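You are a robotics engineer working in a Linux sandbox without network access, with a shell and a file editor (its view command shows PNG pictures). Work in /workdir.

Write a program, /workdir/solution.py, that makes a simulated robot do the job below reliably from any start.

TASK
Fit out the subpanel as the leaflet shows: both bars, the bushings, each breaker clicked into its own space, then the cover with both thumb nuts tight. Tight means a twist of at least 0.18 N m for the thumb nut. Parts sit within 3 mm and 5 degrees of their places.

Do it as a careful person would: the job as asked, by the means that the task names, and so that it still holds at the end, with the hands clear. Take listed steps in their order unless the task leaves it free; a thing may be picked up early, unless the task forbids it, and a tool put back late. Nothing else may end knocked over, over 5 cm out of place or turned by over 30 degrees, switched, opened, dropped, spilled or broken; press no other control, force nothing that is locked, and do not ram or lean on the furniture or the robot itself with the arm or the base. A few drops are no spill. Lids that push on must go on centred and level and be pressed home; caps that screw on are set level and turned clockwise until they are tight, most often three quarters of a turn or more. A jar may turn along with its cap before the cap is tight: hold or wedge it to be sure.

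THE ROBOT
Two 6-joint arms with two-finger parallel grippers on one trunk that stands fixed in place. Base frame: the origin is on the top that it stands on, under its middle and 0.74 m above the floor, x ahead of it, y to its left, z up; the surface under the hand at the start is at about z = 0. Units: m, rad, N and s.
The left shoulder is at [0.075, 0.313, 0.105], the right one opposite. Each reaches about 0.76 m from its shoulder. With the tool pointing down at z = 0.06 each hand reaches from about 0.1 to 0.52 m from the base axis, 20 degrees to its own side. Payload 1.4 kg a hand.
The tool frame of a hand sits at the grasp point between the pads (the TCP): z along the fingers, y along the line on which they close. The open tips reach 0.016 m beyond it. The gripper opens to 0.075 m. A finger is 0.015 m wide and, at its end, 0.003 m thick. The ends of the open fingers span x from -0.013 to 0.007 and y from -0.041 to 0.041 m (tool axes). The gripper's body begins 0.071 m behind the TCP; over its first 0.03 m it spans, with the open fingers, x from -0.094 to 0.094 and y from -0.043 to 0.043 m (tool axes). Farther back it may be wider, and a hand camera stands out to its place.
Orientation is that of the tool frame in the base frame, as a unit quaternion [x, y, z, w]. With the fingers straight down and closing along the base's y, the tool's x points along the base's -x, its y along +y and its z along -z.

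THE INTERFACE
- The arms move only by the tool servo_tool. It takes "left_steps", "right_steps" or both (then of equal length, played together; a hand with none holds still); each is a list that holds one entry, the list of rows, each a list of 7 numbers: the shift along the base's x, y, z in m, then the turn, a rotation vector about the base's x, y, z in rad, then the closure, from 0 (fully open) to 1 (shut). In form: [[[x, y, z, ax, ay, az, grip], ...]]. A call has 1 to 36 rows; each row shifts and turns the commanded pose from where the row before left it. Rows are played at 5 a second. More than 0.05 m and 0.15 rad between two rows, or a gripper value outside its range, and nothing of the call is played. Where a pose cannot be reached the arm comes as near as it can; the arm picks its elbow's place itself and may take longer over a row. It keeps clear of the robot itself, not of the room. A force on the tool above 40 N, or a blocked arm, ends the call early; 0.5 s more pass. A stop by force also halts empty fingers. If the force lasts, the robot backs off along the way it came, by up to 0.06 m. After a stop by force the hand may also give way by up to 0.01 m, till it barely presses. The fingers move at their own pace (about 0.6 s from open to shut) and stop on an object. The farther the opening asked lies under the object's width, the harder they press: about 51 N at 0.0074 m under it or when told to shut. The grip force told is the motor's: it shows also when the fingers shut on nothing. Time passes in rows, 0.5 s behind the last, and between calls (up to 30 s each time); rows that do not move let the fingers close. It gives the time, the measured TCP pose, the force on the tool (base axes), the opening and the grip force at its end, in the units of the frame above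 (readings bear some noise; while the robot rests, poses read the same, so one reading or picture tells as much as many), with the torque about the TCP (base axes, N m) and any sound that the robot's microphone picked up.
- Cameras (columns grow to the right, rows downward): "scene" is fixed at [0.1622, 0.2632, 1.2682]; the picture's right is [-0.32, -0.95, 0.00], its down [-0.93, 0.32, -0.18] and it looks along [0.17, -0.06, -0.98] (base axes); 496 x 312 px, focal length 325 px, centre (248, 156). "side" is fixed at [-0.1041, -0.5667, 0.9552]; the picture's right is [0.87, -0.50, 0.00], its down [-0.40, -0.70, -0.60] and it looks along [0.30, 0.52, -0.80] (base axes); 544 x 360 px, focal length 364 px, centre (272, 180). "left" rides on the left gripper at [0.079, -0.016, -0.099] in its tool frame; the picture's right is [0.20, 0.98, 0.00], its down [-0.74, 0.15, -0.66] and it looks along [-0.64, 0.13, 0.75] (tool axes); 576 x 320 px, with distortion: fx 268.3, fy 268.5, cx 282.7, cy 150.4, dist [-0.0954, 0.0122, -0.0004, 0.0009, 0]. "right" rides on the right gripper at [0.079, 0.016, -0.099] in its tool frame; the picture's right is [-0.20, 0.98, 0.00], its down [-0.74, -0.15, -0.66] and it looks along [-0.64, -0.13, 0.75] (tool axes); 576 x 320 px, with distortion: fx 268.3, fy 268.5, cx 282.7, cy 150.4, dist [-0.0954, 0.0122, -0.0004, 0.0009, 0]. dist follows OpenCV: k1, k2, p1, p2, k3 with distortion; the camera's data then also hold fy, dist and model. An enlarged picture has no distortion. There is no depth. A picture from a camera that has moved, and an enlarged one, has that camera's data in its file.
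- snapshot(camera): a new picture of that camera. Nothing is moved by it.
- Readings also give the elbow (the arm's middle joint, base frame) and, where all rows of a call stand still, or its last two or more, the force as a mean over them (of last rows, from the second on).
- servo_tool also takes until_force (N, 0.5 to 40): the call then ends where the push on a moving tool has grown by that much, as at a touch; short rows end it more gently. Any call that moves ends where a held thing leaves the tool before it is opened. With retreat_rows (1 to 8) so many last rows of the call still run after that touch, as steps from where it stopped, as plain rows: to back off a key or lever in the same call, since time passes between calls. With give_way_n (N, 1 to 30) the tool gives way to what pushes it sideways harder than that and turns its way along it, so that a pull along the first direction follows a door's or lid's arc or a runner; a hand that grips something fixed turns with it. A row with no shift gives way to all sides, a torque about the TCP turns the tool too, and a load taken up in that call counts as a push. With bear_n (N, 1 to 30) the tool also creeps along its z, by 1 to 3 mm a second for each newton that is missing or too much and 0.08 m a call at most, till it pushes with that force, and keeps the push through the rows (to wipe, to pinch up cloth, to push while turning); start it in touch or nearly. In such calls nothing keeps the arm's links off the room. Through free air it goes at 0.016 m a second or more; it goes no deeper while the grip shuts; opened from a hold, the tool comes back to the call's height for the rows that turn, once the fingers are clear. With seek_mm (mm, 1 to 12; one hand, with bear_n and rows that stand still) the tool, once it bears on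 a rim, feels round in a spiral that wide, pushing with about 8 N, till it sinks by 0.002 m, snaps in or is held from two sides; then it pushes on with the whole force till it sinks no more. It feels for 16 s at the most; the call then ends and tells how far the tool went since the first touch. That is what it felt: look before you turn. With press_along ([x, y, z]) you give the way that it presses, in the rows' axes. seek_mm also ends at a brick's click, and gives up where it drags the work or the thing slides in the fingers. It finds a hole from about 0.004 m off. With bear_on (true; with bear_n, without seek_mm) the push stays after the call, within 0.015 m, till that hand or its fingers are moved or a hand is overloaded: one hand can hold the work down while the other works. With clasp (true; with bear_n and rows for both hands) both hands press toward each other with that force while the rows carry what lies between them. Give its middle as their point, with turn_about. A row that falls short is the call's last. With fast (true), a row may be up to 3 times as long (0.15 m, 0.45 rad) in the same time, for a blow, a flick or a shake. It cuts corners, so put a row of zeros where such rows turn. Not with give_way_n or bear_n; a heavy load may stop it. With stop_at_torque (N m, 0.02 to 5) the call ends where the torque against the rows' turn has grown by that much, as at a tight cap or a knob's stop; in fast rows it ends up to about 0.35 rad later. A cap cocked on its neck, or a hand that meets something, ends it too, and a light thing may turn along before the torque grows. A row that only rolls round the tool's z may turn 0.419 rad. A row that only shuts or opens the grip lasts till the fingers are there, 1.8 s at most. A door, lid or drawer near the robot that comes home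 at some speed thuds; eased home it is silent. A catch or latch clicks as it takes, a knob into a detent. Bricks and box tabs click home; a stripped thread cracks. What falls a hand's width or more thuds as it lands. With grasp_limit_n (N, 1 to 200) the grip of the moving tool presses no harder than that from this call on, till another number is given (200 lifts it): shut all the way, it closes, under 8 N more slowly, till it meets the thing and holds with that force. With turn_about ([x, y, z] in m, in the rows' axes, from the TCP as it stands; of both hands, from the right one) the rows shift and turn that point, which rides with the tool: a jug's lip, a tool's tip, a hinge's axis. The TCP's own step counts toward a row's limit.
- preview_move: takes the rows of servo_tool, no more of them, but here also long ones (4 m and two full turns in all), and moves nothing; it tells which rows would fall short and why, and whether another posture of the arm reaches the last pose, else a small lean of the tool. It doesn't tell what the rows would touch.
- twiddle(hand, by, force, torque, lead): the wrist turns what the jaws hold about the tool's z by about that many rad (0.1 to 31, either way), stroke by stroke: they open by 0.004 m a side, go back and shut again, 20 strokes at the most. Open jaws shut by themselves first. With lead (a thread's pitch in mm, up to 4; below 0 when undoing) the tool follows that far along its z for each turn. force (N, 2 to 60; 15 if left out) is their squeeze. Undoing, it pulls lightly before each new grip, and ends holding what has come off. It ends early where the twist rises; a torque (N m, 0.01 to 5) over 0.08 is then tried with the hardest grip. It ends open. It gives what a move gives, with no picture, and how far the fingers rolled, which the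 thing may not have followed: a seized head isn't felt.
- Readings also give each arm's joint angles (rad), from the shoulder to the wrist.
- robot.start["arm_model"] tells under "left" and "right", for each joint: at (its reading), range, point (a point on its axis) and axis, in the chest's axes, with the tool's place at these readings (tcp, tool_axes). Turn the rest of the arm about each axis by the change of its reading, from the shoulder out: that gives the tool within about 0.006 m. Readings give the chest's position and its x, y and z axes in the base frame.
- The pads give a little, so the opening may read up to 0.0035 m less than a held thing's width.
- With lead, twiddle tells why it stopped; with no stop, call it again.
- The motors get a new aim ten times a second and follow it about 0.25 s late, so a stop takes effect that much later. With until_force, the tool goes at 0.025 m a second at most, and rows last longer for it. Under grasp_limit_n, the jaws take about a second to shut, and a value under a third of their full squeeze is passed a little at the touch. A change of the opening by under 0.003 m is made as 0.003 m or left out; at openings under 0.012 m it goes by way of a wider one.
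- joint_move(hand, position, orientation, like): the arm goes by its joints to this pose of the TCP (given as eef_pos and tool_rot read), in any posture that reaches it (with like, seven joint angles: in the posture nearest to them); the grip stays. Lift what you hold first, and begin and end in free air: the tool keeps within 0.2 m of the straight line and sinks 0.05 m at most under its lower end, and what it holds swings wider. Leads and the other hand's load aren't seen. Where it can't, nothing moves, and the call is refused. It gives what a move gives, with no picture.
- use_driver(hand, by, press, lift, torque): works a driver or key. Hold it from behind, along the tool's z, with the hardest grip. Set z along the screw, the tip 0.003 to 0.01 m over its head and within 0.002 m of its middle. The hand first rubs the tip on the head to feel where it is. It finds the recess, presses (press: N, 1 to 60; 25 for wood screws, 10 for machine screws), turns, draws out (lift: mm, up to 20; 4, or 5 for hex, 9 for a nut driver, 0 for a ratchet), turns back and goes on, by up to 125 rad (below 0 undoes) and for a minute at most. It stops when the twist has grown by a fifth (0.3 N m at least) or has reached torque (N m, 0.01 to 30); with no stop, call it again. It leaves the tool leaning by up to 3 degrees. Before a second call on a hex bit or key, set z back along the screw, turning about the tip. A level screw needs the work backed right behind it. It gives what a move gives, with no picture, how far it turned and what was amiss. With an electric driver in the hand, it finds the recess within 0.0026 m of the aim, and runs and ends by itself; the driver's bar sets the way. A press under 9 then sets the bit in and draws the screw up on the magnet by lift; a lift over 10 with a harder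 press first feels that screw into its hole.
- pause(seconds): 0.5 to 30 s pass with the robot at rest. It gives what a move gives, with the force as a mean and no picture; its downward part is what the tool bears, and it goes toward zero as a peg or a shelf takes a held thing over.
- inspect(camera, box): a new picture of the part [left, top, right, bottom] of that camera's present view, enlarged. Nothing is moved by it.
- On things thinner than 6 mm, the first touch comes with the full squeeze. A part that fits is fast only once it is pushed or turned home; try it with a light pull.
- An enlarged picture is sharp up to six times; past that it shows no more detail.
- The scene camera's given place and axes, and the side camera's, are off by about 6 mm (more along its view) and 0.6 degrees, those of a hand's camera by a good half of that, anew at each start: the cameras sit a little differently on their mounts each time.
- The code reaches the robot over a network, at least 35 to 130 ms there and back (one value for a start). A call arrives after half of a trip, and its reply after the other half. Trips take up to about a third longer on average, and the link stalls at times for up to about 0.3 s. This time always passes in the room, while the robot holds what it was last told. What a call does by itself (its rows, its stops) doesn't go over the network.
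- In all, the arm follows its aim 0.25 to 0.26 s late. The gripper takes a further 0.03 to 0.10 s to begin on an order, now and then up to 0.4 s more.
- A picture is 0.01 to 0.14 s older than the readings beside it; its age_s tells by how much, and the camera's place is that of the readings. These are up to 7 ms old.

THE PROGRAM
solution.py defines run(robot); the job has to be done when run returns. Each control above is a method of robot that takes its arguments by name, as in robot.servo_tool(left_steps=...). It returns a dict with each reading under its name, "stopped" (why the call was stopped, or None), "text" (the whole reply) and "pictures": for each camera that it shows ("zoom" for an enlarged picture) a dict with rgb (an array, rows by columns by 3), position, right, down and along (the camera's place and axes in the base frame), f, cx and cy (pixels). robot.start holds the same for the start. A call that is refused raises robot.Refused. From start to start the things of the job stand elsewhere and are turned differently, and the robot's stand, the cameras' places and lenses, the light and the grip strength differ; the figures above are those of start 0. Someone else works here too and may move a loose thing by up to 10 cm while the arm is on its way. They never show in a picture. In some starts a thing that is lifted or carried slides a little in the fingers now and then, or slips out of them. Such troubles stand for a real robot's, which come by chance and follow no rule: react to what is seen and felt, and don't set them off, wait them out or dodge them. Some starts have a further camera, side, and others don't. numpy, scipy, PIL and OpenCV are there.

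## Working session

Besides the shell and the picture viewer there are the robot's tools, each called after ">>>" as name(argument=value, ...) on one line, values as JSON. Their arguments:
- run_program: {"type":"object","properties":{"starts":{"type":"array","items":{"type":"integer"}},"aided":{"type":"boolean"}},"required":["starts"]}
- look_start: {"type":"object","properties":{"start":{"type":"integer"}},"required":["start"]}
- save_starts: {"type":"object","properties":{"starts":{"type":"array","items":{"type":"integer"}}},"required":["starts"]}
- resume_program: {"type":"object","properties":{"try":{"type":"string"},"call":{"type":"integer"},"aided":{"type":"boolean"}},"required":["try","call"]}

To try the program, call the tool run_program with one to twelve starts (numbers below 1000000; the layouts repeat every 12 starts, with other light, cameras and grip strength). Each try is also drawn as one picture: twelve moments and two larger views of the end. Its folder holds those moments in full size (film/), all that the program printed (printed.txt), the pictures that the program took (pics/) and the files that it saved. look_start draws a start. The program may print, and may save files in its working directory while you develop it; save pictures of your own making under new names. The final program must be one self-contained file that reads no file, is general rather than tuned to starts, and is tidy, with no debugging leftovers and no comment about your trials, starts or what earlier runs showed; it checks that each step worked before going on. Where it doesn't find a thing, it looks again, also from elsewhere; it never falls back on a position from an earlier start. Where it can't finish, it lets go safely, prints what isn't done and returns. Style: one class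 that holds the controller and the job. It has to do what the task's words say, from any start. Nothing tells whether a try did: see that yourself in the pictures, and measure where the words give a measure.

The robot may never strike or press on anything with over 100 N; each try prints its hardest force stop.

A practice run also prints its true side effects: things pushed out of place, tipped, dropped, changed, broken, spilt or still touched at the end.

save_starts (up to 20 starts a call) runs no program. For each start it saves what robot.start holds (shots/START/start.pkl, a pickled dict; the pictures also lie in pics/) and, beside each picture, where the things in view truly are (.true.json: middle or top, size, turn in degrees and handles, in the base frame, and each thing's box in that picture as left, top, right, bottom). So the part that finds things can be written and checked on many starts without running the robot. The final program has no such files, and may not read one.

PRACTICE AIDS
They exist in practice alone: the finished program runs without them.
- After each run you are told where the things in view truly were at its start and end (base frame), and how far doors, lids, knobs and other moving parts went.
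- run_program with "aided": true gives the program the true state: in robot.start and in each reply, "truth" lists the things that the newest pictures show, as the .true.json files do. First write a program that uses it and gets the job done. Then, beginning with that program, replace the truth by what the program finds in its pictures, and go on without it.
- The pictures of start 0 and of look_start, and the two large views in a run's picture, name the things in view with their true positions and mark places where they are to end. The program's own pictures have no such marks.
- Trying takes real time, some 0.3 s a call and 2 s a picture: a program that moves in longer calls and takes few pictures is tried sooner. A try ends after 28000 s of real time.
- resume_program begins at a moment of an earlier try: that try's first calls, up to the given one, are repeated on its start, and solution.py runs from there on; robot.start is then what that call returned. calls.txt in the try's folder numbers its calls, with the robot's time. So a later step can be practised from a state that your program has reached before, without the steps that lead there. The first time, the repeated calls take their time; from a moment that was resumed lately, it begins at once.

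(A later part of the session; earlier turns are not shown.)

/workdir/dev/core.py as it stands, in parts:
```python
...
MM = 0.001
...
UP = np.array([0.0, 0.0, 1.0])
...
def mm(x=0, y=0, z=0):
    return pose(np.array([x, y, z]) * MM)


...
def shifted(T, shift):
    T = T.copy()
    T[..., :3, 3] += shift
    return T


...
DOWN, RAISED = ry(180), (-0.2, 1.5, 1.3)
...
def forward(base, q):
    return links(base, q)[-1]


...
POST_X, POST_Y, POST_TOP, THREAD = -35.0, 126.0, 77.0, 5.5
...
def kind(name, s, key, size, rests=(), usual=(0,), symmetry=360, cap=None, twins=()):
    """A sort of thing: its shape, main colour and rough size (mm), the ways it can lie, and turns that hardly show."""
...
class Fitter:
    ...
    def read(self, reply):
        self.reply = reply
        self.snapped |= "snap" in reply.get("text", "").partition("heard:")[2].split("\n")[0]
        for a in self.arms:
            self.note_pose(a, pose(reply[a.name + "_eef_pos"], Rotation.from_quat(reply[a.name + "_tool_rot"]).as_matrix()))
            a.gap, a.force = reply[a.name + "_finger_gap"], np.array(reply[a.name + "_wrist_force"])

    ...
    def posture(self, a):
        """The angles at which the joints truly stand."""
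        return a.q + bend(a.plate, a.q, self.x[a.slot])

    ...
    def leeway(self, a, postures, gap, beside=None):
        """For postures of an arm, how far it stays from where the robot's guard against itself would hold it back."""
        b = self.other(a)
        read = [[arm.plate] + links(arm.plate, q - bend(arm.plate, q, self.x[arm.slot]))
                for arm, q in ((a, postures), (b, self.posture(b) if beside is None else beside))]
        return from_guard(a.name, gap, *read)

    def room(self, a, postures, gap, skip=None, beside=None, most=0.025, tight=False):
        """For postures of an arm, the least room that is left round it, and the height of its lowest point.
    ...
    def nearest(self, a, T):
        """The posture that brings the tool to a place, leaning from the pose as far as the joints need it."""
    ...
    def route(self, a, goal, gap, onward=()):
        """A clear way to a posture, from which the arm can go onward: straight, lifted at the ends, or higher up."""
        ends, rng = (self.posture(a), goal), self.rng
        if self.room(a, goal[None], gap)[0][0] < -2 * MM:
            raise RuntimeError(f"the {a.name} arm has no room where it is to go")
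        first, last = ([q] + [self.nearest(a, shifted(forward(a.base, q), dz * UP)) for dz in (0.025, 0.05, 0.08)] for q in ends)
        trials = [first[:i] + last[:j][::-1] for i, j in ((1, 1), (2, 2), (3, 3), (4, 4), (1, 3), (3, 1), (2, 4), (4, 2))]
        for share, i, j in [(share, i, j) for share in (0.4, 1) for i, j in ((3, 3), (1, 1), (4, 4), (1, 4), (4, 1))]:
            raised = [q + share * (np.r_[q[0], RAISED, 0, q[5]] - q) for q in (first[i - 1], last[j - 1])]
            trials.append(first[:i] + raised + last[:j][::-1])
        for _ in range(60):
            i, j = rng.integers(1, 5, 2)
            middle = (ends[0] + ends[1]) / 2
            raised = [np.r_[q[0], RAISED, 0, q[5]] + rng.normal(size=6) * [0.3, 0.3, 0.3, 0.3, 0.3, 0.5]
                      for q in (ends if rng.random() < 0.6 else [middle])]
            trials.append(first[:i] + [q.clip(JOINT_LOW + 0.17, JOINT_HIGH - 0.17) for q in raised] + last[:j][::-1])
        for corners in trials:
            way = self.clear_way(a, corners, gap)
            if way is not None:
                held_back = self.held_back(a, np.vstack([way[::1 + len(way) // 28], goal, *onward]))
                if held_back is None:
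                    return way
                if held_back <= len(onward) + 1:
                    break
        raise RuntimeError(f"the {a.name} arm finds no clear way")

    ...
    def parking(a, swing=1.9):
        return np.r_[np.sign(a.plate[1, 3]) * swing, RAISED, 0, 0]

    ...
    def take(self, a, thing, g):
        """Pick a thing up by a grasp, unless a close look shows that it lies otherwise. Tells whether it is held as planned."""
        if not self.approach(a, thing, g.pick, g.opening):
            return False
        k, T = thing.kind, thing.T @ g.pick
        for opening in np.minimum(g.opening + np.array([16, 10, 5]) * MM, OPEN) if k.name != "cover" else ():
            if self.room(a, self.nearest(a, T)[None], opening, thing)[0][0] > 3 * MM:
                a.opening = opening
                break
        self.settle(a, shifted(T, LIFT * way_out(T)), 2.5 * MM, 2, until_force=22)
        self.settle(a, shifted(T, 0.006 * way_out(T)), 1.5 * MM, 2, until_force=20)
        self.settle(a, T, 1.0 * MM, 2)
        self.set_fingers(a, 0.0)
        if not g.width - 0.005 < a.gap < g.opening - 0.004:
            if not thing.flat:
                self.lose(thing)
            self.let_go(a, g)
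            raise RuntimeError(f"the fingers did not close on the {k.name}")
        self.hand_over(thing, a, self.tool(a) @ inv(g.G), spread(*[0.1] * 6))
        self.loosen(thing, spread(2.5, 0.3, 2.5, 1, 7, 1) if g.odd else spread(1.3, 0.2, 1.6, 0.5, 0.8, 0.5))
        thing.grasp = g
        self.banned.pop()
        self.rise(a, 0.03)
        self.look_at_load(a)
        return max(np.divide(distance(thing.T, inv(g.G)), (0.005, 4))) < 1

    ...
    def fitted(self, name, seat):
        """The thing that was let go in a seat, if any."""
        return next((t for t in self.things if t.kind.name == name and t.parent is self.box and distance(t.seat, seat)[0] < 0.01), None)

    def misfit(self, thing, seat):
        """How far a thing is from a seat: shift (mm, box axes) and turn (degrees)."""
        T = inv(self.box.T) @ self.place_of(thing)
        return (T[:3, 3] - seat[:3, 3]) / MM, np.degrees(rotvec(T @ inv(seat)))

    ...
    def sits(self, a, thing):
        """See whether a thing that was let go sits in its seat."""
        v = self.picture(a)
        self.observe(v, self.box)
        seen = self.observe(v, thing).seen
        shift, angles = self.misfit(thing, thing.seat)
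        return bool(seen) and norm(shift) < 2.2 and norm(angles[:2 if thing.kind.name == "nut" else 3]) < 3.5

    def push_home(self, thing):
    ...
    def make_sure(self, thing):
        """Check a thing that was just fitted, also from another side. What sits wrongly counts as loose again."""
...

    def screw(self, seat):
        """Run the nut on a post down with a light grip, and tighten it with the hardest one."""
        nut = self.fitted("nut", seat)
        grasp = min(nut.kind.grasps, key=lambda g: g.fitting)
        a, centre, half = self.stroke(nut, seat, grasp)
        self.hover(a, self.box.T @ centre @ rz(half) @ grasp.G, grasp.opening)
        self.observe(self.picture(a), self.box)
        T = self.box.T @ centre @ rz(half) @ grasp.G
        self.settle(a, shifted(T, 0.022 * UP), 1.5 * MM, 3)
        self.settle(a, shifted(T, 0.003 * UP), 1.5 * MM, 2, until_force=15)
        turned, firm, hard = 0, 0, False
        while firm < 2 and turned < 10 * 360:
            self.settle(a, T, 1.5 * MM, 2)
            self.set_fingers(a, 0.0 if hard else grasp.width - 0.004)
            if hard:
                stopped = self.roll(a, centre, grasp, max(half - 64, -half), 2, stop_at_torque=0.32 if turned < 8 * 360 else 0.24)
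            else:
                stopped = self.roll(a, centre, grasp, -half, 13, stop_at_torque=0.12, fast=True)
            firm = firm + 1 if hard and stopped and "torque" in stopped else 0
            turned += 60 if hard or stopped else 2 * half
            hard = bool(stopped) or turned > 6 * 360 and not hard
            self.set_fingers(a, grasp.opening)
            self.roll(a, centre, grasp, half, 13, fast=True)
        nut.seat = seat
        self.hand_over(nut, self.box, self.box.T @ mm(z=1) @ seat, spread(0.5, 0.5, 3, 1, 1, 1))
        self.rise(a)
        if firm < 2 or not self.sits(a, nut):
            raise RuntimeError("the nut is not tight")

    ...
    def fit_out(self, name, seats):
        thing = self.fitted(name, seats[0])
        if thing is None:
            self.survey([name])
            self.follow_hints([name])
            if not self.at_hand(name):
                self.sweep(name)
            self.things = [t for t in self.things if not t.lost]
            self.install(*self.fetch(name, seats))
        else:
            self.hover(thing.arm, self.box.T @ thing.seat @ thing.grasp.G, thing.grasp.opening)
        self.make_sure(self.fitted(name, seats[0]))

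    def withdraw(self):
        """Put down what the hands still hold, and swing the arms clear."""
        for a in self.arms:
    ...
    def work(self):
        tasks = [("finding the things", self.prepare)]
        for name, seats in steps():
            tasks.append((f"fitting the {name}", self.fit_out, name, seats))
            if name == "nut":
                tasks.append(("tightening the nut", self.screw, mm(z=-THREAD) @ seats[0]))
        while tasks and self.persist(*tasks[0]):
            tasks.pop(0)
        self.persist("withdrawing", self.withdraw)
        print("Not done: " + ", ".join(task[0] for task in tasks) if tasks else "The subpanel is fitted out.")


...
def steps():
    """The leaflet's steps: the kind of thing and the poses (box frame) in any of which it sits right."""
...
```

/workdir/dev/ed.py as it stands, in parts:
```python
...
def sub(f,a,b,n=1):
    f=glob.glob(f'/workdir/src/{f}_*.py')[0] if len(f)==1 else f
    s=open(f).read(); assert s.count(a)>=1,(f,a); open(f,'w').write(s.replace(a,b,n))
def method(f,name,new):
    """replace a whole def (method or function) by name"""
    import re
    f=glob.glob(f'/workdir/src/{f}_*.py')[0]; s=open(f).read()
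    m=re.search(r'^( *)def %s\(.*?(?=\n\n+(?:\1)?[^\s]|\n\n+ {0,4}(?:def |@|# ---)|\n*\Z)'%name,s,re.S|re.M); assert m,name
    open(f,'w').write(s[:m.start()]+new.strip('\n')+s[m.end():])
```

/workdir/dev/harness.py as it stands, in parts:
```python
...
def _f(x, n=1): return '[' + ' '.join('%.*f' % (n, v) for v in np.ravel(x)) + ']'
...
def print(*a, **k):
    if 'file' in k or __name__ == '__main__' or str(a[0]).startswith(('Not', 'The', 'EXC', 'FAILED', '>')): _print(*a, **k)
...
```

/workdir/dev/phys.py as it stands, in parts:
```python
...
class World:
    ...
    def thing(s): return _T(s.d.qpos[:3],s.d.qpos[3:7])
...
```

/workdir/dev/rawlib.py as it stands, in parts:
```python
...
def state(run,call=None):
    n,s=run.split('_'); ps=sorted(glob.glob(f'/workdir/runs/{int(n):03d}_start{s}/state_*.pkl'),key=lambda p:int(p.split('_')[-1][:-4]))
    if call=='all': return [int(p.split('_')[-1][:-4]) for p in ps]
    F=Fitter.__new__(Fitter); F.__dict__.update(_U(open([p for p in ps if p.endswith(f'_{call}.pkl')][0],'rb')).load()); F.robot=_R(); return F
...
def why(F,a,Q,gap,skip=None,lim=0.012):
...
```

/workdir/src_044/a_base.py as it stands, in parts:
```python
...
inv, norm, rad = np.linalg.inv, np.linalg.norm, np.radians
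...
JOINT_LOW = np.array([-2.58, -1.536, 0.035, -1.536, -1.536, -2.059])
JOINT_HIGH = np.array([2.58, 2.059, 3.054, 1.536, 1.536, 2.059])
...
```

```bash
cd /workdir/dev; cat planlib.py; cat rawlib.py | head -40; cat mk.py; cat sab.py; cat full.py; ls ../runs/045_start1013/*.pkl; sed -n 355,368p ../runs/045_start1013/calls.txt | cut -c1-200
```

```text
# offline: plan and route the whole job kinematically from the surveys of t_surv.py
exec(open('/workdir/dev/rawlib.py').read())
class G(Fitter):
    def held_back(s,a,Q): return None
def surveyed(n):
    F=G.__new__(G); F.__dict__.update(_U(open(f'/tmp/sv{n}.pkl','rb')).load())
    for t in F.things: t.lost=False; t.flat=True
    for h in F.hints[:1]: F.adopt(None,h)
    return F
def put(F,a,q): F.note_pose(a,F.reading_for(a,q))
import sys,glob; sys.path.insert(0,'/workdir'); sys.path.insert(0,'/workdir/dev')
exec(open('/workdir/dev/core.py').read()); exec(open('/workdir/dev/harness.py').read())
import mont
def raw(path):
    d=_U(open(path,'rb')).load(); v=view(dict(rgb=cv2.imdecode(d['jpg'],1),f=d['f'],cx=d['c'][0]+.5,cy=d['c'][1]+.5),d['T']); v.blind=cv2.imdecode(d['blind'],0); v.d=NS(**d); return v
def draw(v,items,scale=1,col=(0,255,0)):
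    im=cv2.resize(v.rgb[...,::-1],None,fx=scale,fy=scale,interpolation=cv2.INTER_CUBIC)
    for s,T in items:
        for u in pixels(v,apply(T,s.edge[seen_edges(v,s,T)])): cv2.circle(im,tuple(np.round(((u+.5)*scale-.5)*8).astype(int)),5,col,-1,cv2.LINE_AA,3)
    return im
class _R:
    Refused=KeyError; truth=None; calls=0
def state(run,call=None):
    n,s=run.split('_'); ps=sorted(glob.glob(f'/workdir/runs/{int(n):03d}_start{s}/state_*.pkl'),key=lambda p:int(p.split('_')[-1][:-4]))
    if call=='all': return [int(p.split('_')[-1][:-4]) for p in ps]
    F=Fitter.__new__(Fitter); F.__dict__.update(_U(open([p for p in ps if p.endswith(f'_{call}.pkl')][0],'rb')).load()); F.robot=_R(); return F
def pic(run,call):
    n,s=run.split('_'); return raw(f'/workdir/runs/{int(n):03d}_start{s}/raw/{call}.pkl')
def moves(run):
    n,s=run.split('_'); f=open(f'/workdir/runs/{int(n):03d}_start{s}/moves.pkl','rb'); calls=[int(l.split()[0]) for l in open(f'/workdir/runs/{int(n):03d}_start{s}/log.txt') if '   mv ' in l]
    return {c:NS(**dict(zip('name r0 P read force stop o'.split(),pickle.load(f)))) for c in calls}
def why(F,a,Q,gap,skip=None,lim=0.012):
    frames,b=links(a.base,Q),F.other(a); local,needs=hand_points(a.name,gap); points,bodies=apply(frames[6],local),capsules(frames); o={'leeway':F.leeway(a,Q,gap,F.parking(b))}
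    if a.held and a.held is not skip:
        skin=apply(a.held.T,a.held.kind.skin); S=apply(frames[6],skin); points,needs=np.concatenate([points,S],1),np.r_[needs,0.02*norm(skin,axis=1)]
    o['table']=3*(points[...,2]-needs).min(1); o['slats']=(F.over_slats(points)-needs).min(1)
    for i,(s,T,e) in enumerate(F.obstacles(skip)):
        nm=next((k.name for k in KINDS.values() if k.shape is s),'foot')+str(i); o[nm]=clearance([(s,T,e)],points,needs,0.025)
        if o[nm][0]<lim: d=clearance([(s,T,e)],points[0][:,None],np.zeros(1),0.03); j=d.argmin(); print('   ',nm,'nearest tool point',_f(apply(inv(frames[6][0]),points[0,j])/MM,0),'at %.1f'%(d[j]/MM),'in thing',_f(apply(inv(T),points[0,j])/MM,0))
    return {k:_f(v/MM) for k,v in o.items() if v.min()<lim}
import sys,glob
def core(): return ''.join(open(f).read() for f in sorted(glob.glob('/workdir/src/[a-z]_*.py')))
if __name__=='__main__':
    src=core(); open('/workdir/dev/core.py','w').write(src)
    if len(sys.argv)>1:
        open('/workdir/solution.py','w').write(src+('' if sys.argv[1]=='final' else '\n\nimport sys; sys.path.insert(0,"/workdir/dev")\n'+''.join(open(f'/workdir/dev/{a}.py').read() for a in sys.argv[1:])))
class Sab(Dev):
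    LIMIT, SAME, TRIES = 4200, 4, 7
    def line_up(self, a, seat, entry):
        key = (a.held.kind.name, tuple(np.round(seat[:2, 3], 3))); done = vars(self).setdefault('dropped', set())
        rng = vars(self).setdefault('luck', np.random.default_rng(int(os.getcwd().split('start')[-1])))
        if key not in done and rng.random() < SHARE[_START // 1000].get(a.held.kind.family, 0):
            T0 = self.held_at(a, seat, entry)
            for _ in range(200):
                T = T0.copy(); T[:3, :3] = rz(rng.uniform(-30, 30))[:3, :3] @ T[:3, :3]
                T[:3, 3] = apply(self.box.T, np.array([rng.uniform(-0.1, 0.09), rng.uniform(-0.15, 0.15), 0]))
                T[2, 3] += rng.uniform(0.08, 0.11) + 0.02 * (a.held.kind.name in ('nut', 'cover')) - apply(T @ a.held.T, a.held.kind.shape.corners)[:, 2].min()
                q, m = inverse(a.base, T)
                if m > 0.15 and self.room(a, q[None], OPEN, beside=self.parking(self.other(a)))[0][0] > 0.01: break
            self.travel(a, q); done.add(key); self.log('DROP sabotage', a.held.kind.name, 'in box at', _f(apply(inv(self.box.T), T[:3, 3]) / MM, 0))
            self.set_fingers(a, min(a.gap + 0.02, OPEN)); self.set_fingers(a, 0.0)
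            raise RuntimeError('sabotage')
        done.add(key); super().line_up(a, seat, entry)
    def recover(self):
        self.count = vars(self).get('count', 0) + 1
        if self.count > self.TRIES: raise StopIteration
        super().recover()
    def persist(self, *a):
        self.count = 0; return super().persist(*a)
_locate = locate
def locate(views, shapes, k, patch, rng):
    t = time.process_time(); f = _locate(views, shapes, k, patch, rng); F = _F[0]
    os.makedirs('loc', exist_ok=True); n = F.robot.calls
    _P(open('loc/%d.pkl' % n, 'wb')).dump(dict(k=k, patch=patch, T=f.T, score=f.score, truth=F.robot.truth, things=[(t.kind, F.place_of(t)) for t in F.things if not t.lost],
        views=[dict(rgb=v.rgb, T=v.T, f=v.f, c=v.c, blind=v.blind) for v in views], backdrop=F.backdrop.astype(np.float16), sil=F.silhouettes(views[0])))
    F.log('  LOCATE', k.name, 'score %.2f' % f.score, _f(apply(inv(F.box.T) @ f.T, k.shape.centre) / MM, 0), 'up', _f(f.T[2, :3]), F.true_error(NS(kind=k, T=f.T, parent=None)), 'cpu %.0f' % (time.process_time() - t)); return f
_F = []
def guarded(body, robot, state=None):
    F = (Sab if _START >= 1000 else Dev)(robot, state); _F.append(F)
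    try: body(F)
    except Exception as e:
        F.log(traceback.format_exc()); print('EXC', repr(e)[:200])
    F.mark('end')
_go_on = body
def body(F):
    if _START < 1000: return _go_on(F)
    try: F.work()
    finally: F.cal()
_START = int(os.getcwd().split('start')[-1])
SHARE = {1: dict(breaker=0.5, bushing=0.2, nut=0.6), 2: dict(cover=1, nut=0.6), 3: dict(bar=1, bushing=0.6)}
def body(F):
    persist = F.persist; failed = []
    def go_on(what, work, *args):
        if what.startswith('tight') and failed and 'nut' in failed[-1] or what.endswith('nut') and any('cover' in f for f in failed): return True
        if not persist(what, work, *args):
            print('FAILED', what); failed.append(what)
            if any(a.held for a in F.arms): persist('withdraw', F.withdraw)
        return True
    F.persist = go_on
    try: F.work()
    finally: del F.persist; F.cal()
def run(robot): guarded(body,robot)
../runs/045_start1013/moves.pkl
../runs/045_start1013/state_145.pkl
../runs/045_start1013/state_183.pkl
../runs/045_start1013/state_223.pkl
../runs/045_start1013/state_256.pkl
../runs/045_start1013/state_362.pkl
../runs/045_start1013/state_366.pkl
../runs/045_start1013/state_49.pkl
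../runs/045_start1013/state_86.pkl
355 454.3 s preview_move
356 456.0 s servo_tool
357 457.1 s servo_tool
358 457.9 s servo_tool
359 458.6 s servo_tool
360 459.4 s servo_tool
361 460.3 s joint_move
362 461.4 s servo_tool
363 469.6 s servo_tool
364 470.3 s preview_move
365 478.1 s servo_tool
366 485.1 s servo_tool
```

```bash
cd /workdir/dev; export OMP_NUM_THREADS=1 OPENBLAS_NUM_THREADS=1; python3 mk.py; cat > t_route.py <<'E'
exec(open('/workdir/dev/planlib.py').read())
import time
F=state('45_1013',362); F.__class__=G; a=F.arms[1]
print(F.posture(a), F.room(a,F.posture(a)[None],a.gap), F.leeway(a,F.posture(a)[None],a.gap), RAISED)
ok=0; t=time.time()
for s in range(10):
    F.rng=np.random.default_rng(s)
    try: F.route(a,F.parking(a),a.gap); ok+=1
    except RuntimeError as e: pass
print(ok,time.time()-t)
q=F.posture(a)
for d in (0.025,0.05,0.08):
    p=F.nearest(a,shifted(forward(a.base,q),d*UP)); print(d,_f(p,2),why(F,a,p[None],a.gap,lim=0.02))
for q0 in (2.2,2.0,1.8,1.6,1.4,1.2):
    p=np.r_[q0,RAISED,0,q[5]]; print(q0,why(F,a,p[None],a.gap,lim=0.02), _f(forward(a.base,p)[:3,3]/MM,0))
E
python3 t_route.py
```

```text
[ 2.2582  0.1573  1.7641  1.3609  0.1079 -0.6231] (array([0.0077]), array([0.0852])) [0.0152] (-0.2, 1.5, 1.3)
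3 11.831588983535767
0.025 [2.26 0.15 1.67 1.46 0.11 -0.62] {'leeway': '[8.6]'}
0.05 [2.27 0.08 1.64 1.48 0.12 -0.63] {'leeway': '[4.6]'}
0.08 [2.28 -0.03 1.61 1.48 0.14 -0.63] {'leeway': '[7.3]'}
2.2 {'leeway': '[-7.3]'} [-81 -56 257]
2.0 {'leeway': '[-1.0]'} [-30 -32 257]
1.8 {'leeway': '[4.9]'} [25 -18 257]
1.6 {} [81 -16 258]
1.4 {} [137 -25 258]
1.2 {} [190 -45 259]
```

```bash
cd /workdir/dev; export OMP_NUM_THREADS=1 OPENBLAS_NUM_THREADS=1; cat ed.py; cat > e1.py <<'E'
exec(open('ed.py').read())
sub('g','''        for _ in range(60):
            i, j = rng.integers(1, 5, 2)
            middle = (ends[0] + ends[1]) / 2
            raised = [np.r_[q[0], RAISED, 0, q[5]] + rng.normal(size=6) * [0.3, 0.3, 0.3, 0.3, 0.3, 0.5]
                      for q in (ends if rng.random() < 0.6 else [middle])]
''','''        for _ in range(100):
            i, j = rng.integers(1, 5, 2)
            shares = [0, 1] + rng.random(2) ** 2 * [0.5, -0.5] if rng.random() < 0.7 else [0.5]
            raised = [np.r_[q[0], RAISED, 0, q[5]] + rng.normal(size=6) * [0.3, 0.3, 0.3, 0.3, 0.3, 0.5]
                      for q in (ends[0] + share * (ends[1] - ends[0]) for share in shares)]
''')
E
python3 e1.py; python3 mk.py; python3 t_route.py | sed -n 2p; grep -h "TROUBLE" ../runs/04[0-7]*/log.txt ../runs/03[0-9]*/log.txt | sed 's/.*RuntimeError//' | sed 's/left\|right/X/; s/\(orange\|yellow\|white\|blue\) //' | cut -c1-70 | sort | uniq -c | sort -rn | head -30
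```

```text
import glob
def sub(f,a,b,n=1):
    f=glob.glob(f'/workdir/src/{f}_*.py')[0] if len(f)==1 else f
    s=open(f).read(); assert s.count(a)>=1,(f,a); open(f,'w').write(s.replace(a,b,n))
def method(f,name,new):
    """replace a whole def (method or function) by name"""
    import re
    f=glob.glob(f'/workdir/src/{f}_*.py')[0]; s=open(f).read()
    m=re.search(r'^( *)def %s\(.*?(?=\n\n+(?:\1)?[^\s]|\n\n+ {0,4}(?:def |@|# ---)|\n*\Z)'%name,s,re.S|re.M); assert m,name
    open(f,'w').write(s[:m.start()]+new.strip('\n')+s[m.end():])
0 19.097599983215332
    176 ('the X arm was held up on its way: stopped in row 3 (right hand): the
    120 ('the X arm finds no clear way')
     77 ('the X arm has no room where it is to go')
     58 ('no way was found to fetch a breaker')
     56 ('there is no room to put the ground bar down')
     39 ('the breaker is not where it was')
     32 ('no way was found to fetch a bushing')
     22 ('the neutral bar is not where it was')
     19 ('sabotage')
     14 ('no way was found to fetch a nut')
     12 ('the fingers did not close on the bushing')
     12 ('no way was found to fetch a neutral bar')
     10 ('the bushing is not where it was')
     10 ('the X hand was held up: None')
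      8 ('no way was found to fetch a ground bar')
      8 ('no way was found to fetch a cover')
      8 ("the X hand was held up: stopped in row 2 (right hand): the force on 
      6 ('the ground bar does not go in')
      6 ('the cover did not get into a fitting grasp')
      6 ('the bushing does not go in')
      6 ('the X arm was held up on its way: None')
      5 ('the fingers did not close on the neutral bar')
      4 ('the ground bar is not where it was')
      4 ('the ground bar did not get into a fitting grasp')
      4 ('the fingers did not close on the breaker')
      4 ('the X hand was held up: stopped in row 1 (right hand): the force on 
      3 ('the fingers did not close on the ground bar')
      3 ('the cover is not where it was')
      3 ('the X arm was held up on its way: stopped in row 4 (right hand): the
      2 ('there is no room to put the nut down')
```

```bash
cd /workdir/dev; export OMP_NUM_THREADS=1 OPENBLAS_NUM_THREADS=1; cat > t_route2.py <<'E'
exec(open('/workdir/dev/planlib.py').read())
F=state('45_1013',362); F.__class__=G; a=F.arms[1]
q=F.posture(a); print(F.posture(F.arms[0]))
for cs in ([q,np.r_[1.4,RAISED,0,q[5]],F.parking(a)],[q,F.parking(a)]):
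    way=np.vstack([np.linspace(p,r,12) for p,r in zip(cs,cs[1:])])
    print(why(F,a,way,a.gap,lim=0.02)); print(_f(F.room(a,way,a.gap)[0]/MM,0)); print(_f(F.room(a,way,a.gap)[1]/MM,0))
E
python3 t_route2.py
```

```text
[ 1.8979 -0.203   1.5034  1.2947 -0.0044 -0.0033]
    orange breaker17 nearest tool point [-7 -38 16] at 15.2 in thing [-49 34 14]
{'leeway': '[15.2 -9.3 -24.8 -52.9 -40.3 -14.6 -17.2 -16.9 9.1 35.6 62.0 88.0 88.0 149.8 145.9 142.6 139.8 137.5 135.9 134.9 134.6 134.9 135.8 137.4]', 'orange breaker17': '[14.4 21.6 25.0 25.0 25.0 25.0 25.0 25.0 25.0 25.0 25.0 25.0 25.0 25.0 25.0 25.0 25.0 25.0 25.0 25.0 25.0 25.0 25.0 25.0]'}
[8 -2 -8 -20 -15 -4 -5 -5 5 25 25 25 25 25 25 25 25 25 25 25 25 25 25 25]
[85 95 106 118 130 143 156 170 184 199 214 229 229 230 231 232 233 234 236 236 237 238 239 238]
    orange breaker17 nearest tool point [-7 -38 16] at 15.2 in thing [-49 34 14]
{'leeway': '[15.2 -32.6 20.5 112.3 113.0 114.4 116.5 119.3 122.9 127.1 132.0 137.4]', 'orange breaker17': '[14.4 25.0 25.0 25.0 25.0 25.0 25.0 25.0 25.0 25.0 25.0 25.0]'}
[8 -11 12 25 25 25 25 25 25 25 25 25]
[85 95 107 119 132 145 160 175 190 206 222 238]
```

```bash
cd /workdir/dev; export OMP_NUM_THREADS=1 OPENBLAS_NUM_THREADS=1; cat > e1.py <<'E'
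exec(open('ed.py').read())
method('g','clear_way','''
    def clear_part(self, a, corners, gap, ends):
        """Postures on straight lines between some, as far as they keep clear of everything and, far from a way's ends, high."""
        way = np.vstack([corners[0]] + [np.linspace(p, q, int(np.abs(q - p).max() / 0.025) + 2)[1:] for p, q in zip(corners, corners[1:])])
        T = forward(a.base, way)
        gone = np.r_[0, np.cumsum(norm(np.diff(T[:, :3, 3], axis=0), axis=1) + 0.05 * norm(np.diff(way, axis=0), axis=1))]
        i = np.unique(np.r_[np.searchsorted(gone, np.arange(0, gone[-1], 0.012)), 0, len(way) - 1])
        room, lowest = self.room(a, np.vstack([ends, way[i]]), gap)
        from_ends = norm(T[i, :3, 3] - forward(a.base, ends)[:, None, :3, 3], axis=2) + 0.05 * norm(way[i] - ends[:, None], axis=2)
        need_room = np.minimum(room[:2, None] - 0.002 - 0.3 * np.maximum(room[:2, None], 0) + 0.12 * from_ends, 0.015).min(0)
        need_height = np.minimum(lowest[:2, None] - 0.012 + 0.45 * from_ends, 0.078).min(0)
        clear = np.logical_and.accumulate((room[2:] >= need_room) & (lowest[2:] >= need_height))
        return way[:i[clear].max(initial=0) + 1]

    def ways(self, a, ends, gap):
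        """Clear ways between two postures: straight, lifted at the ends, higher up, or where two random trees meet."""
        first, last = ([q] + [self.nearest(a, shifted(forward(a.base, q), dz * UP)) for dz in (0.025, 0.05, 0.08)] for q in ends)
        trials = [first[:i] + last[:j][::-1] for i, j in ((1, 1), (2, 2), (3, 3), (4, 4), (1, 3), (3, 1), (2, 4), (4, 2))]
        for share, i, j in [(share, i, j) for share in (0.4, 1) for i, j in ((3, 3), (1, 1), (4, 4), (1, 4), (4, 1))]:
            raised = [q + share * (np.r_[q[0], RAISED, 0, q[5]] - q) for q in (first[i - 1], last[j - 1])]
            trials.append(first[:i] + raised + last[:j][::-1])
        for corners in trials:
            way = self.clear_part(a, corners, gap, ends)
            if np.allclose(way[-1], ends[1]):
                yield way
        trees = [[self.clear_part(a, lifted[:i], gap, ends) for i in (1, 3)] for lifted in (first, last)]
        for n in range(250):
            aim = ends[0] + self.rng.random() * (ends[1] - ends[0])
            aim = np.r_[aim[0], RAISED, 0, aim[5]] + self.rng.normal(size=6) * (0.3 + n / 500) * [1, 1, 1, 1, 1, 1.7]
            aim = aim.clip(JOINT_LOW + [0.17, 0.17, 0.7, 0.17, 0.5, 0.17], JOINT_HIGH - [0.17, 0.17, 0.17, 0.17, 0.5, 0.17])
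            for tree in trees[::(-1) ** n]:
                branch = min(tree, key=lambda branch: norm(branch[-1] - aim))
                tree.append(np.vstack([branch, self.clear_part(a, [branch[-1], aim], gap, ends)]))
                aim = tree[-1][-1]
            if np.allclose(trees[0][-1][-1], trees[1][-1][-1]):
                yield np.vstack([trees[0].pop(), trees[1].pop()[::-1]])
''')
method('g','route','''
    def route(self, a, goal, gap, onward=()):
        """A clear way to a posture, on which the robot won't hold the arm back and from which it can go onward."""
        if self.room(a, goal[None], gap)[0][0] < -2 * MM:
            raise RuntimeError(f"the {a.name} arm has no room where it is to go")
        for way in islice(self.ways(a, np.array([self.posture(a), goal]), gap), 25):
            held_back = self.held_back(a, np.vstack([way[::1 + len(way) // 28], goal, *onward]))
            if held_back is None:
                return way
            if held_back <= len(onward) + 1:
                break
        raise RuntimeError(f"the {a.name} arm finds no clear way")
''')
E
python3 e1.py; head -20 ../src/a_base.py; grep -n "JOINT_LOW\b.*=\|JOINT_HIGH.*=\|def upper_limits" -A3 ../src/a_base.py | head -20; cat t_plan.py
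```

```text
"""Fit out a subpanel with two arms: bars, bushings, breakers, cover and thumb nuts."""
import re
from contextlib import suppress
from types import SimpleNamespace as NS

import cv2
import numpy as np
from scipy.optimize import least_squares
from scipy.spatial.transform import Rotation

cv2.setNumThreads(1)
inv, norm, rad = np.linalg.inv, np.linalg.norm, np.radians
MM = 0.001
HANDS = ("left", "right")
UP = np.array([0.0, 0.0, 1.0])


# ---------------------------------------------------------------- rigid motions

def rot(vector):
101:JOINT_LOW = np.array([-2.58, -1.536, 0.035, -1.536, -1.536, -2.059])
102:JOINT_HIGH = np.array([2.58, 2.059, 3.054, 1.536, 1.536, 2.059])
103-DOWN, RAISED = ry(180), (-0.2, 1.5, 1.3)
104-
105-
--
126:def upper_limits(elbow):
127-    """The wrist bends down the less, the straighter the elbow is."""
128-    return JOINT_HIGH - np.multiply.outer(0.07 / (np.maximum(elbow, 0.45) - 0.1), np.eye(6)[3])
129-
exec(open('/workdir/dev/planlib.py').read())
if __name__=='__main__':
  for st in map(int,sys.argv[1:]):
    F=surveyed(st); t1=time.time(); out=[]; tp=0; F.rng=np.random.default_rng(0); F.banned=[]
    for t in F.things: t.flat=True
    for a in F.arms: put(F,a,F.parking(a))
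    def go(a,T,gap):
        b=F.other(a); put(F,b,F.parking(b)); a.gap=gap; q=F.over(a,T,HOVER,gap)
        try: F.route(a,q,gap)
        except RuntimeError as e: out.append('NOWAY')
        put(F,a,q); return F.leeway(a,F.nearest(a,T)[None],gap)[0]/MM
    for name,seats in steps():
        goals=[F.box.T@s for s in seats]; opts=F.at_hand(name)
        if not opts: out.append(name+' NONE'); continue
        s=''.join(w[:2] for w in name.split())+':'
        for _ in range(5):
            t=time.time(); cs=[c for c in(F.plan(th,goals) for th in opts) if c]; tp+=time.time()-t
            if not cs: s+='NOPLAN'+_f(F.place_of(opts[0])[:2,3]/MM,0); F.hand_over(opts[0],F.box,goals[0],spread(*[1]*6)); break
            c=min(cs,key=lambda c:c.cost); th=c.thing; opts=[th]; a=c.arm; g=c.grasp; lean=lambda T:'%.0f'%np.degrees(np.arccos(np.clip(-T[2,2],-1,1)))
            s+='%s%d%s(%s>%s)'%(a.name[0],g.axis,'*%.1f'%g.cost if g.odd else '',lean(th.T@g.pick),lean(c.place@g.G))
            l=go(a,th.T@g.pick,g.opening); F.hand_over(th,a,F.tool(a)@inv(g.G),spread(*[1]*6)); th.grasp=g
            l=min(l,go(a,shifted(c.place,(F.held_short(th.kind,g) if c.final else 0)*UP)@g.G,g.width)); F.hand_over(th,F.box if c.final else None,c.place,spread(*[1]*6)); a.gap=g.opening
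            if l<6: s+='*L%.0f'%l
            if c.final: break
        out.append(s)
    print(st,'plan %.0f all %.0f'%(tp,time.time()-t1),' '.join(o for o in out if '*' in o or 'NO' in o),flush=True)
```

```bash
cd /workdir/dev; export OMP_NUM_THREADS=1 OPENBLAS_NUM_THREADS=1; sed -i 's/^from contextlib import suppress/from contextlib import suppress\nfrom itertools import islice/' ../src/a_base.py; grep -n clear_way ../src/*.py *.py | grep -v "core.py\|e1.py" | cut -c1-120; python3 mk.py; cat > t_route.py <<'E'
exec(open('/workdir/dev/planlib.py').read())
import time
F=state('45_1013',362); F.__class__=G; a=F.arms[1]
for s in range(10):
    F.rng=np.random.default_rng(s); t=time.time()
    try: w=F.route(a,F.parking(a),a.gap); T=forward(a.base,w); print(len(w),'len %.2f'%norm(np.diff(T[:,:3,3],axis=0),axis=1).sum(),'t %.1f'%(time.time()-t), _f(w.min(0)),_f(w.max(0)))
    except RuntimeError as e: print(e)
E
python3 t_route.py; ls /tmp/sv*.pkl | wc -l; (python3 t_plan.py 0 1 2 3 4 5 > /tmp/p1.txt 2>&1 & python3 t_plan.py 6 7 8 9 10 11 > /tmp/p2.txt 2>&1; wait); cat /tmp/p1.txt /tmp/p2.txt
```

```text
246 len 1.82 t 1.9 [-1.9 -0.7 1.2 0.3 -0.7 -0.6] [2.4 0.2 2.2 1.4 0.3 0.6]
354 len 2.27 t 4.0 [-1.9 -0.7 1.5 0.6 -0.2 -1.5] [2.3 0.2 2.1 1.4 0.9 0.0]
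406 len 2.41 t 4.1 [-1.9 -1.4 1.1 1.2 -0.7 -0.6] [2.4 0.2 2.1 1.4 0.1 0.6]
255 len 1.56 t 3.3 [-1.9 -0.8 1.5 1.3 -0.6 -0.8] [2.4 0.2 1.8 1.4 0.1 0.0]
the right arm finds no clear way
305 len 2.37 t 1.5 [-1.9 -0.9 1.1 1.0 -0.5 -1.9] [2.4 0.2 1.8 1.4 0.3 0.0]
280 len 1.68 t 1.8 [-1.9 -0.7 1.5 1.1 -0.9 -0.6] [2.4 0.2 1.9 1.4 0.1 0.0]
the right arm finds no clear way
315 len 2.09 t 2.7 [-1.9 -0.8 1.4 0.8 -0.6 -1.8] [2.4 0.2 2.3 1.4 0.1 0.0]
309 len 2.09 t 3.0 [-1.9 -0.9 1.5 1.1 -0.7 -1.5] [2.4 0.2 2.3 1.4 0.4 0.0]
19
0 plan 30 all 34 grba:l1*1.7(37>36)l1(10>10) whbr:r2*1.4(16>16)r0(42>48)l0(18>18) blbr:r2*1.4(15>15)r0(30>60)l0(12>12) yebr:l0*2.4(13>13)r0(30>60)l0(12>12)
1 plan 13 all 17 blbr:r0(30>60)*L-1l0(12>12) whbr:l2*1.4(17>17)l0(42>48)r0(18>18)
2 plan 23 all 28 neba:r1*1.9(12>2)r1(10>10) orbr:r2*1.6(41>41)r0(42>48)r0(0>0) blbr:r2*1.5(22>22)r0(42>48)r0(6>6) yebr:r2*1.4(37>37)r0(36>54)r0(6>6) yebr:r2*1.4(36>36)r0(42>48)r0(6>6)
3 plan 33 all 37 yebr:l2*1.5(14>14)r0(30>60)l0(12>12) yebr:l2*1.8(4>4)l0(42>48)l0(0>0) whbr:l2*1.4(9>9)r0(42>48)l0(12>12)
4 plan 19 all 23 grba:r1*1.6(36>36)r1(10>10) bu:r0(15>15)*L4 yebr:r2*1.5(38>38)r0(42>48)r0(6>6) whbr:r2*1.4(42>42)r0(42>48)r0(6>6)
5 plan 24 all 28 grba:l1*1.8(17>16)r1(10>10) yebr:r2*1.4(36>36)r0(42>48)r0(6>6) yebr:r2*1.4(37>37)r0(42>48)r0(6>6) whbr:r2*1.7(45>45)r0(42>48)r0(6>6)
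6 plan 14 all 18 bu:r0(15>15)*L5 orbr:r2*1.7(24>23)r0(48>42)r0(6>6) yebr:r2*1.4(35>35)r0(42>48)r0(0>0)
7 plan 14 all 17 bu:r0(20>20)*L5 yebr:r2*1.4(19>19)r0(36>54)r0(6>6)
8 plan 26 all 30 neba:l1*1.8(46>46)l1(10>10) grba:l1*1.7(47>47)l1(0>0) orbr:l0(36>54)*L-3l0(12>12) yebr:l2*1.5(4>3)l0(30>60)l0(6>6) yebr:l2*1.7(8>8)r0(36>54)l0(6>6)
9 plan 22 all 26 grba:r1*1.7(32>31)r1(10>10) bu:r0(20>20)*L6 yebr:r2*1.4(13>13)r0(30>60)r0(6>6) whbr:r2*1.4(41>41)r0(42>48)r0(6>6)
10 plan 21 all 26 grba:l1*1.9(37>37)r1(0>0)*L2 bu:r1(0>0)*L5 bu:r1(10>10)r0(20>20)*L4 whbr:r2*1.4(35>35)r0(42>48)r0(6>6) whbr:r2*1.4(12>12)r0(30>60)r0(6>6) nu:NOPLAN[106 -364]
11 plan 10 all 14 bu:l1(30>30)*L3 orbr:l2*1.3(26>26)l0(42>48)l0(12>12)
```

```bash
cd /workdir/dev; export OMP_NUM_THREADS=1 OPENBLAS_NUM_THREADS=1; grep -H "TROUBLE.*nut" ../runs/0[2-4]*/log.txt | sed 's/..\/runs\///; s/\/log.txt//' | cut -c1-150 | awk '{k=$1" "$6$7$8$9$10$11$12$13; if(!(k in s)){s[k]=1; print}}' | tail -20; grep -h "MARK done tightening" ../runs/0[2-4]*/log.txt | wc -l; grep -n "THREAD\b" ../src/b_shapes.py; grep -h -B8 "MARK done tightening" ../runs/04[2-5]*/log.txt | grep "FIT sits" | awk '{print $6,$7,$8,$9,$10,$11,$12}' | tr '\n' ';'
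```

```text
045_start202:1365  1998 !! TROUBLE fitting the nut RuntimeError('the right arm finds no clear way')
045_start202:1375  2002 !! TROUBLE fitting the nut RuntimeError('no way was found to fetch a nut')
045_start202:1389  2020 !! TROUBLE fitting the nut RuntimeError('no way was found to fetch a nut')
045_start202:1406  2041 !! TROUBLE fitting the nut RuntimeError('the right arm finds no clear way')
045_start202:1417  2052 !! TROUBLE fitting the nut RuntimeError('no way was found to fetch a nut')
045_start202:1431  2070 !! TROUBLE fitting the nut RuntimeError('no way was found to fetch a nut')
045_start202:1447  2092 !! TROUBLE fitting the nut RuntimeError('no way was found to fetch a nut')
045_start202:1463  2113 !! TROUBLE fitting the nut RuntimeError('no way was found to fetch a nut')
045_start202:1480  2134 !! TROUBLE fitting the nut RuntimeError('the right arm finds no clear way')
045_start202:1491  2145 !! TROUBLE fitting the nut RuntimeError('no way was found to fetch a nut')
045_start202:1506  2163 !! TROUBLE fitting the nut RuntimeError('the right arm finds no clear way')
045_start202:1517  2174 !! TROUBLE fitting the nut RuntimeError('no way was found to fetch a nut')
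045_start202:1531  2192 !! TROUBLE fitting the nut RuntimeError('no way was found to fetch a nut')
045_start202:1547  2215 !! TROUBLE fitting the nut RuntimeError('no way was found to fetch a nut')
045_start202:1563  2238 !! TROUBLE fitting the nut RuntimeError('no way was found to fetch a nut')
045_start202:1580  2260 !! TROUBLE fitting the nut RuntimeError('the right arm finds no clear way')
045_start210:1047  1256 !! TROUBLE fitting the nut RuntimeError('there is no room to put the nut down')
045_start210:1057  1259 !! TROUBLE fitting the nut RuntimeError('there is no room to put the nut down')
045_start210:1204  1478 !! TROUBLE fitting the nut RuntimeError('the right arm was held up on its way: stopped in row 18 (right hand): the held thing 
045_start210:1230  1504 !! TROUBLE fitting the nut RuntimeError('the nut sits otherwise in the fingers')
25
96:POST_X, POST_Y, POST_TOP, THREAD = -35.0, 126.0, 77.0, 5.5
[-0.1 -0.0 1.0] [0.0 -0.0 -0.0] ;[-0.2 0.0 1.0] [-0.0 -0.1 -0.0] ;[0.3 0.2 -0.8] [-0.1 0.2 -0.0] ;[-0.0 -0.0 0.7] [0.0 -0.0 -0.0] ;[-0.0 -0.1 0.7] [0.0 -0.0 0.0] ;[0.1 0.0 0.9] [-0.0 0.0 -0.0] ;[-0.1 -0.1 -0.7] [0.1 -0.2 -0.0] ;
```

```bash
cd /workdir/dev; export OMP_NUM_THREADS=1 OPENBLAS_NUM_THREADS=1; grep -h " DROP " ../runs/0[2-4]*/log.txt | grep -v sabotage | awk '{print $4,$5}' | sed 's/\[.*//; s/orange\|yellow\|white\|blue//' | sort | uniq -c; grep -h " TAKE " ../runs/0[2-4]*/log.txt | awk '{print $4,$5}' | sed 's/left\|right//; s/orange\|yellow\|white\|blue//' | sort | uniq -c; grep -H " DROP cover\| DROP nut\| DROP .* bar" ../runs/0[2-4]*/log.txt | cut -c1-130
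cat > e1.py <<'E'
exec(open('ed.py').read())
sub('h','''            if self.room(a, self.nearest(a, T)[None], opening, thing)[0][0] > 3 * MM:
''','''            q = self.nearest(a, T)[None]
            if self.room(a, q, opening, thing)[0][0] > 3 * MM and self.leeway(a, q, opening)[0] > 0.015:
''')
sub('h','''        return bool(seen) and norm(shift) < 2.2 and norm(angles[:2 if thing.kind.name == "nut" else 3]) < 3.5
''','''        if thing.kind.name == "nut":
            shift[2], angles[2] = shift[2] - np.clip(shift[2], -THREAD, 0), 0
        return bool(seen) and norm(shift) < 2.2 and norm(angles) < 3.5
''')
sub('h','''    def screw(self, seat):
        """Run the nut on a post down with a light grip, and tighten it with the hardest one."""
        nut = self.fitted("nut", seat)
        grasp = min(nut.kind.grasps, key=lambda g: g.fitting)
''','''    def screw(self, nut):
        """Run a nut down its post with a light grip, and tighten it with the hardest one."""
        seat, grasp = mm(z=-THREAD) @ nut.seat, min(nut.kind.grasps, key=lambda g: g.fitting)
''')
sub('h','''        nut.seat = seat
''','')
sub('h','''        if firm < 2 or not self.sits(a, nut):
''','''        if firm < 2 or not self.sits(a, nut) or self.misfit(nut, seat)[0][2] > 2.2:
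''')
sub('h','''        self.make_sure(self.fitted(name, seats[0]))
''','''        self.make_sure(self.fitted(name, seats[0]))
        if name == "nut":
            self.screw(self.fitted(name, seats[0]))
''')
sub('h','''        tasks = [("finding the things", self.prepare)]
        for name, seats in steps():
            tasks.append((f"fitting the {name}", self.fit_out, name, seats))
            if name == "nut":
                tasks.append(("tightening the nut", self.screw, mm(z=-THREAD) @ seats[0]))
''','''        tasks = [("finding the things", self.prepare)] + [(f"fitting the {name}", self.fit_out, name, seats) for name, seats in steps()]
''')
E
python3 e1.py; python3 mk.py harness full sab; cat fs.sh; cat sm.sh
```

```text
     25  breaker
      1 None 
      1 bushing 
      2 ground bar
      1 neutral bar
      5 nut 
    604  breaker
    207 bushing 
     44 cover 
     92 ground bar
     83 neutral bar
     55 nut 
../runs/028_start111/log.txt:2272  2662 DROP nut [439 -172 109] box [294 150] stopped in row 5 (ri of 15
../runs/028_start116/log.txt:  74   131 DROP neutral bar [50 627 130] box [299 351] stopped in row 18 (l of 22
../runs/039_start144/log.txt:1651  1804 DROP nut [419 122 101] box [293 147] stopped in row 6 (le of 20
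../runs/039_start144/log.txt:1729  1910 DROP nut [126 -98 109] box [293 147] stopped in row 14 (r of 20
../runs/042_start156/log.txt:  72   146 DROP sabotage neutral bar in box at [-81 -128 106]
../runs/042_start161/log.txt:  71   121 DROP sabotage neutral bar in box at [51 -77 113]
../runs/042_start161/log.txt: 265   424 DROP sabotage ground bar in box at [26 128 117]
../runs/042_start161/log.txt: 394   635 DROP sabotage ground bar in box at [41 -136 132]
../runs/043_start156/log.txt:  71   147 DROP sabotage neutral bar in box at [-81 -128 106]
../runs/043_start158/log.txt: 146   228 DROP sabotage ground bar in box at [88 -107 125]
../runs/043_start161/log.txt:  72   122 DROP sabotage neutral bar in box at [51 -77 113]
../runs/043_start164/log.txt: 236   425 DROP sabotage neutral bar in box at [-71 109 98]
../runs/045_start202/log.txt: 219   384 DROP ground bar [558 -35 52] box [245 -302] stopped in row 1 (ri of 32
../runs/045_start210/log.txt: 116   176 DROP ground bar [455 -129 112] box [243 -302] stopped in row 6 (ri of 27
../runs/045_start210/log.txt:1048  1259 DROP nut [485 -643 50] box [245 -302] stopped in row 1 (ri of 3
../runs/045_start210/log.txt:1204  1478 DROP nut [290 -544 70] box [245 -302] stopped in row 18 (r of 18
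grep "${1:-.}" /tmp/fish.txt | sed 's/nodrag !no_way_was_found_to_fe/NOWAY/g; s/!fingers_did_not_close/!miss/g; s/![a-z]*_hand_was_held_up:*/!held/g; s/![a-z]*_arm_finds_no_cle[a]*/!route/g; s/take/t/g; s/-0\.0/0/g; s/0\.0/0/g' | cut -c1-${W:-130}
#!/bin/bash
# summary of a run: repeated troubles are counted
for d in "$@"; do for f in /workdir/runs/$d*/log.txt; do echo "== $f"; grep -h "LOCATE\|TWIN\|PUSH\|TROUBLE\|DROP\|FLIP\|FAILED\|SLID\|MARK end\|Traceback\|sits False" $f | sed 's/!! TROUBLE //; s/fitting the //; s/RuntimeError//; s/== MARK //' | cut -c1-${W:-120} | awk '{k=$0; sub(/^ *[0-9]+ +[0-9]+ /,"",k); if(k==p){n++}else{if(n)printf(" x%d",n+1); if(NR>1)print ""; printf("%s",$0); n=0}; p=k} END{if(n)printf(" x%d",n+1); print ""}' | head -${N:-25}; done; done
```

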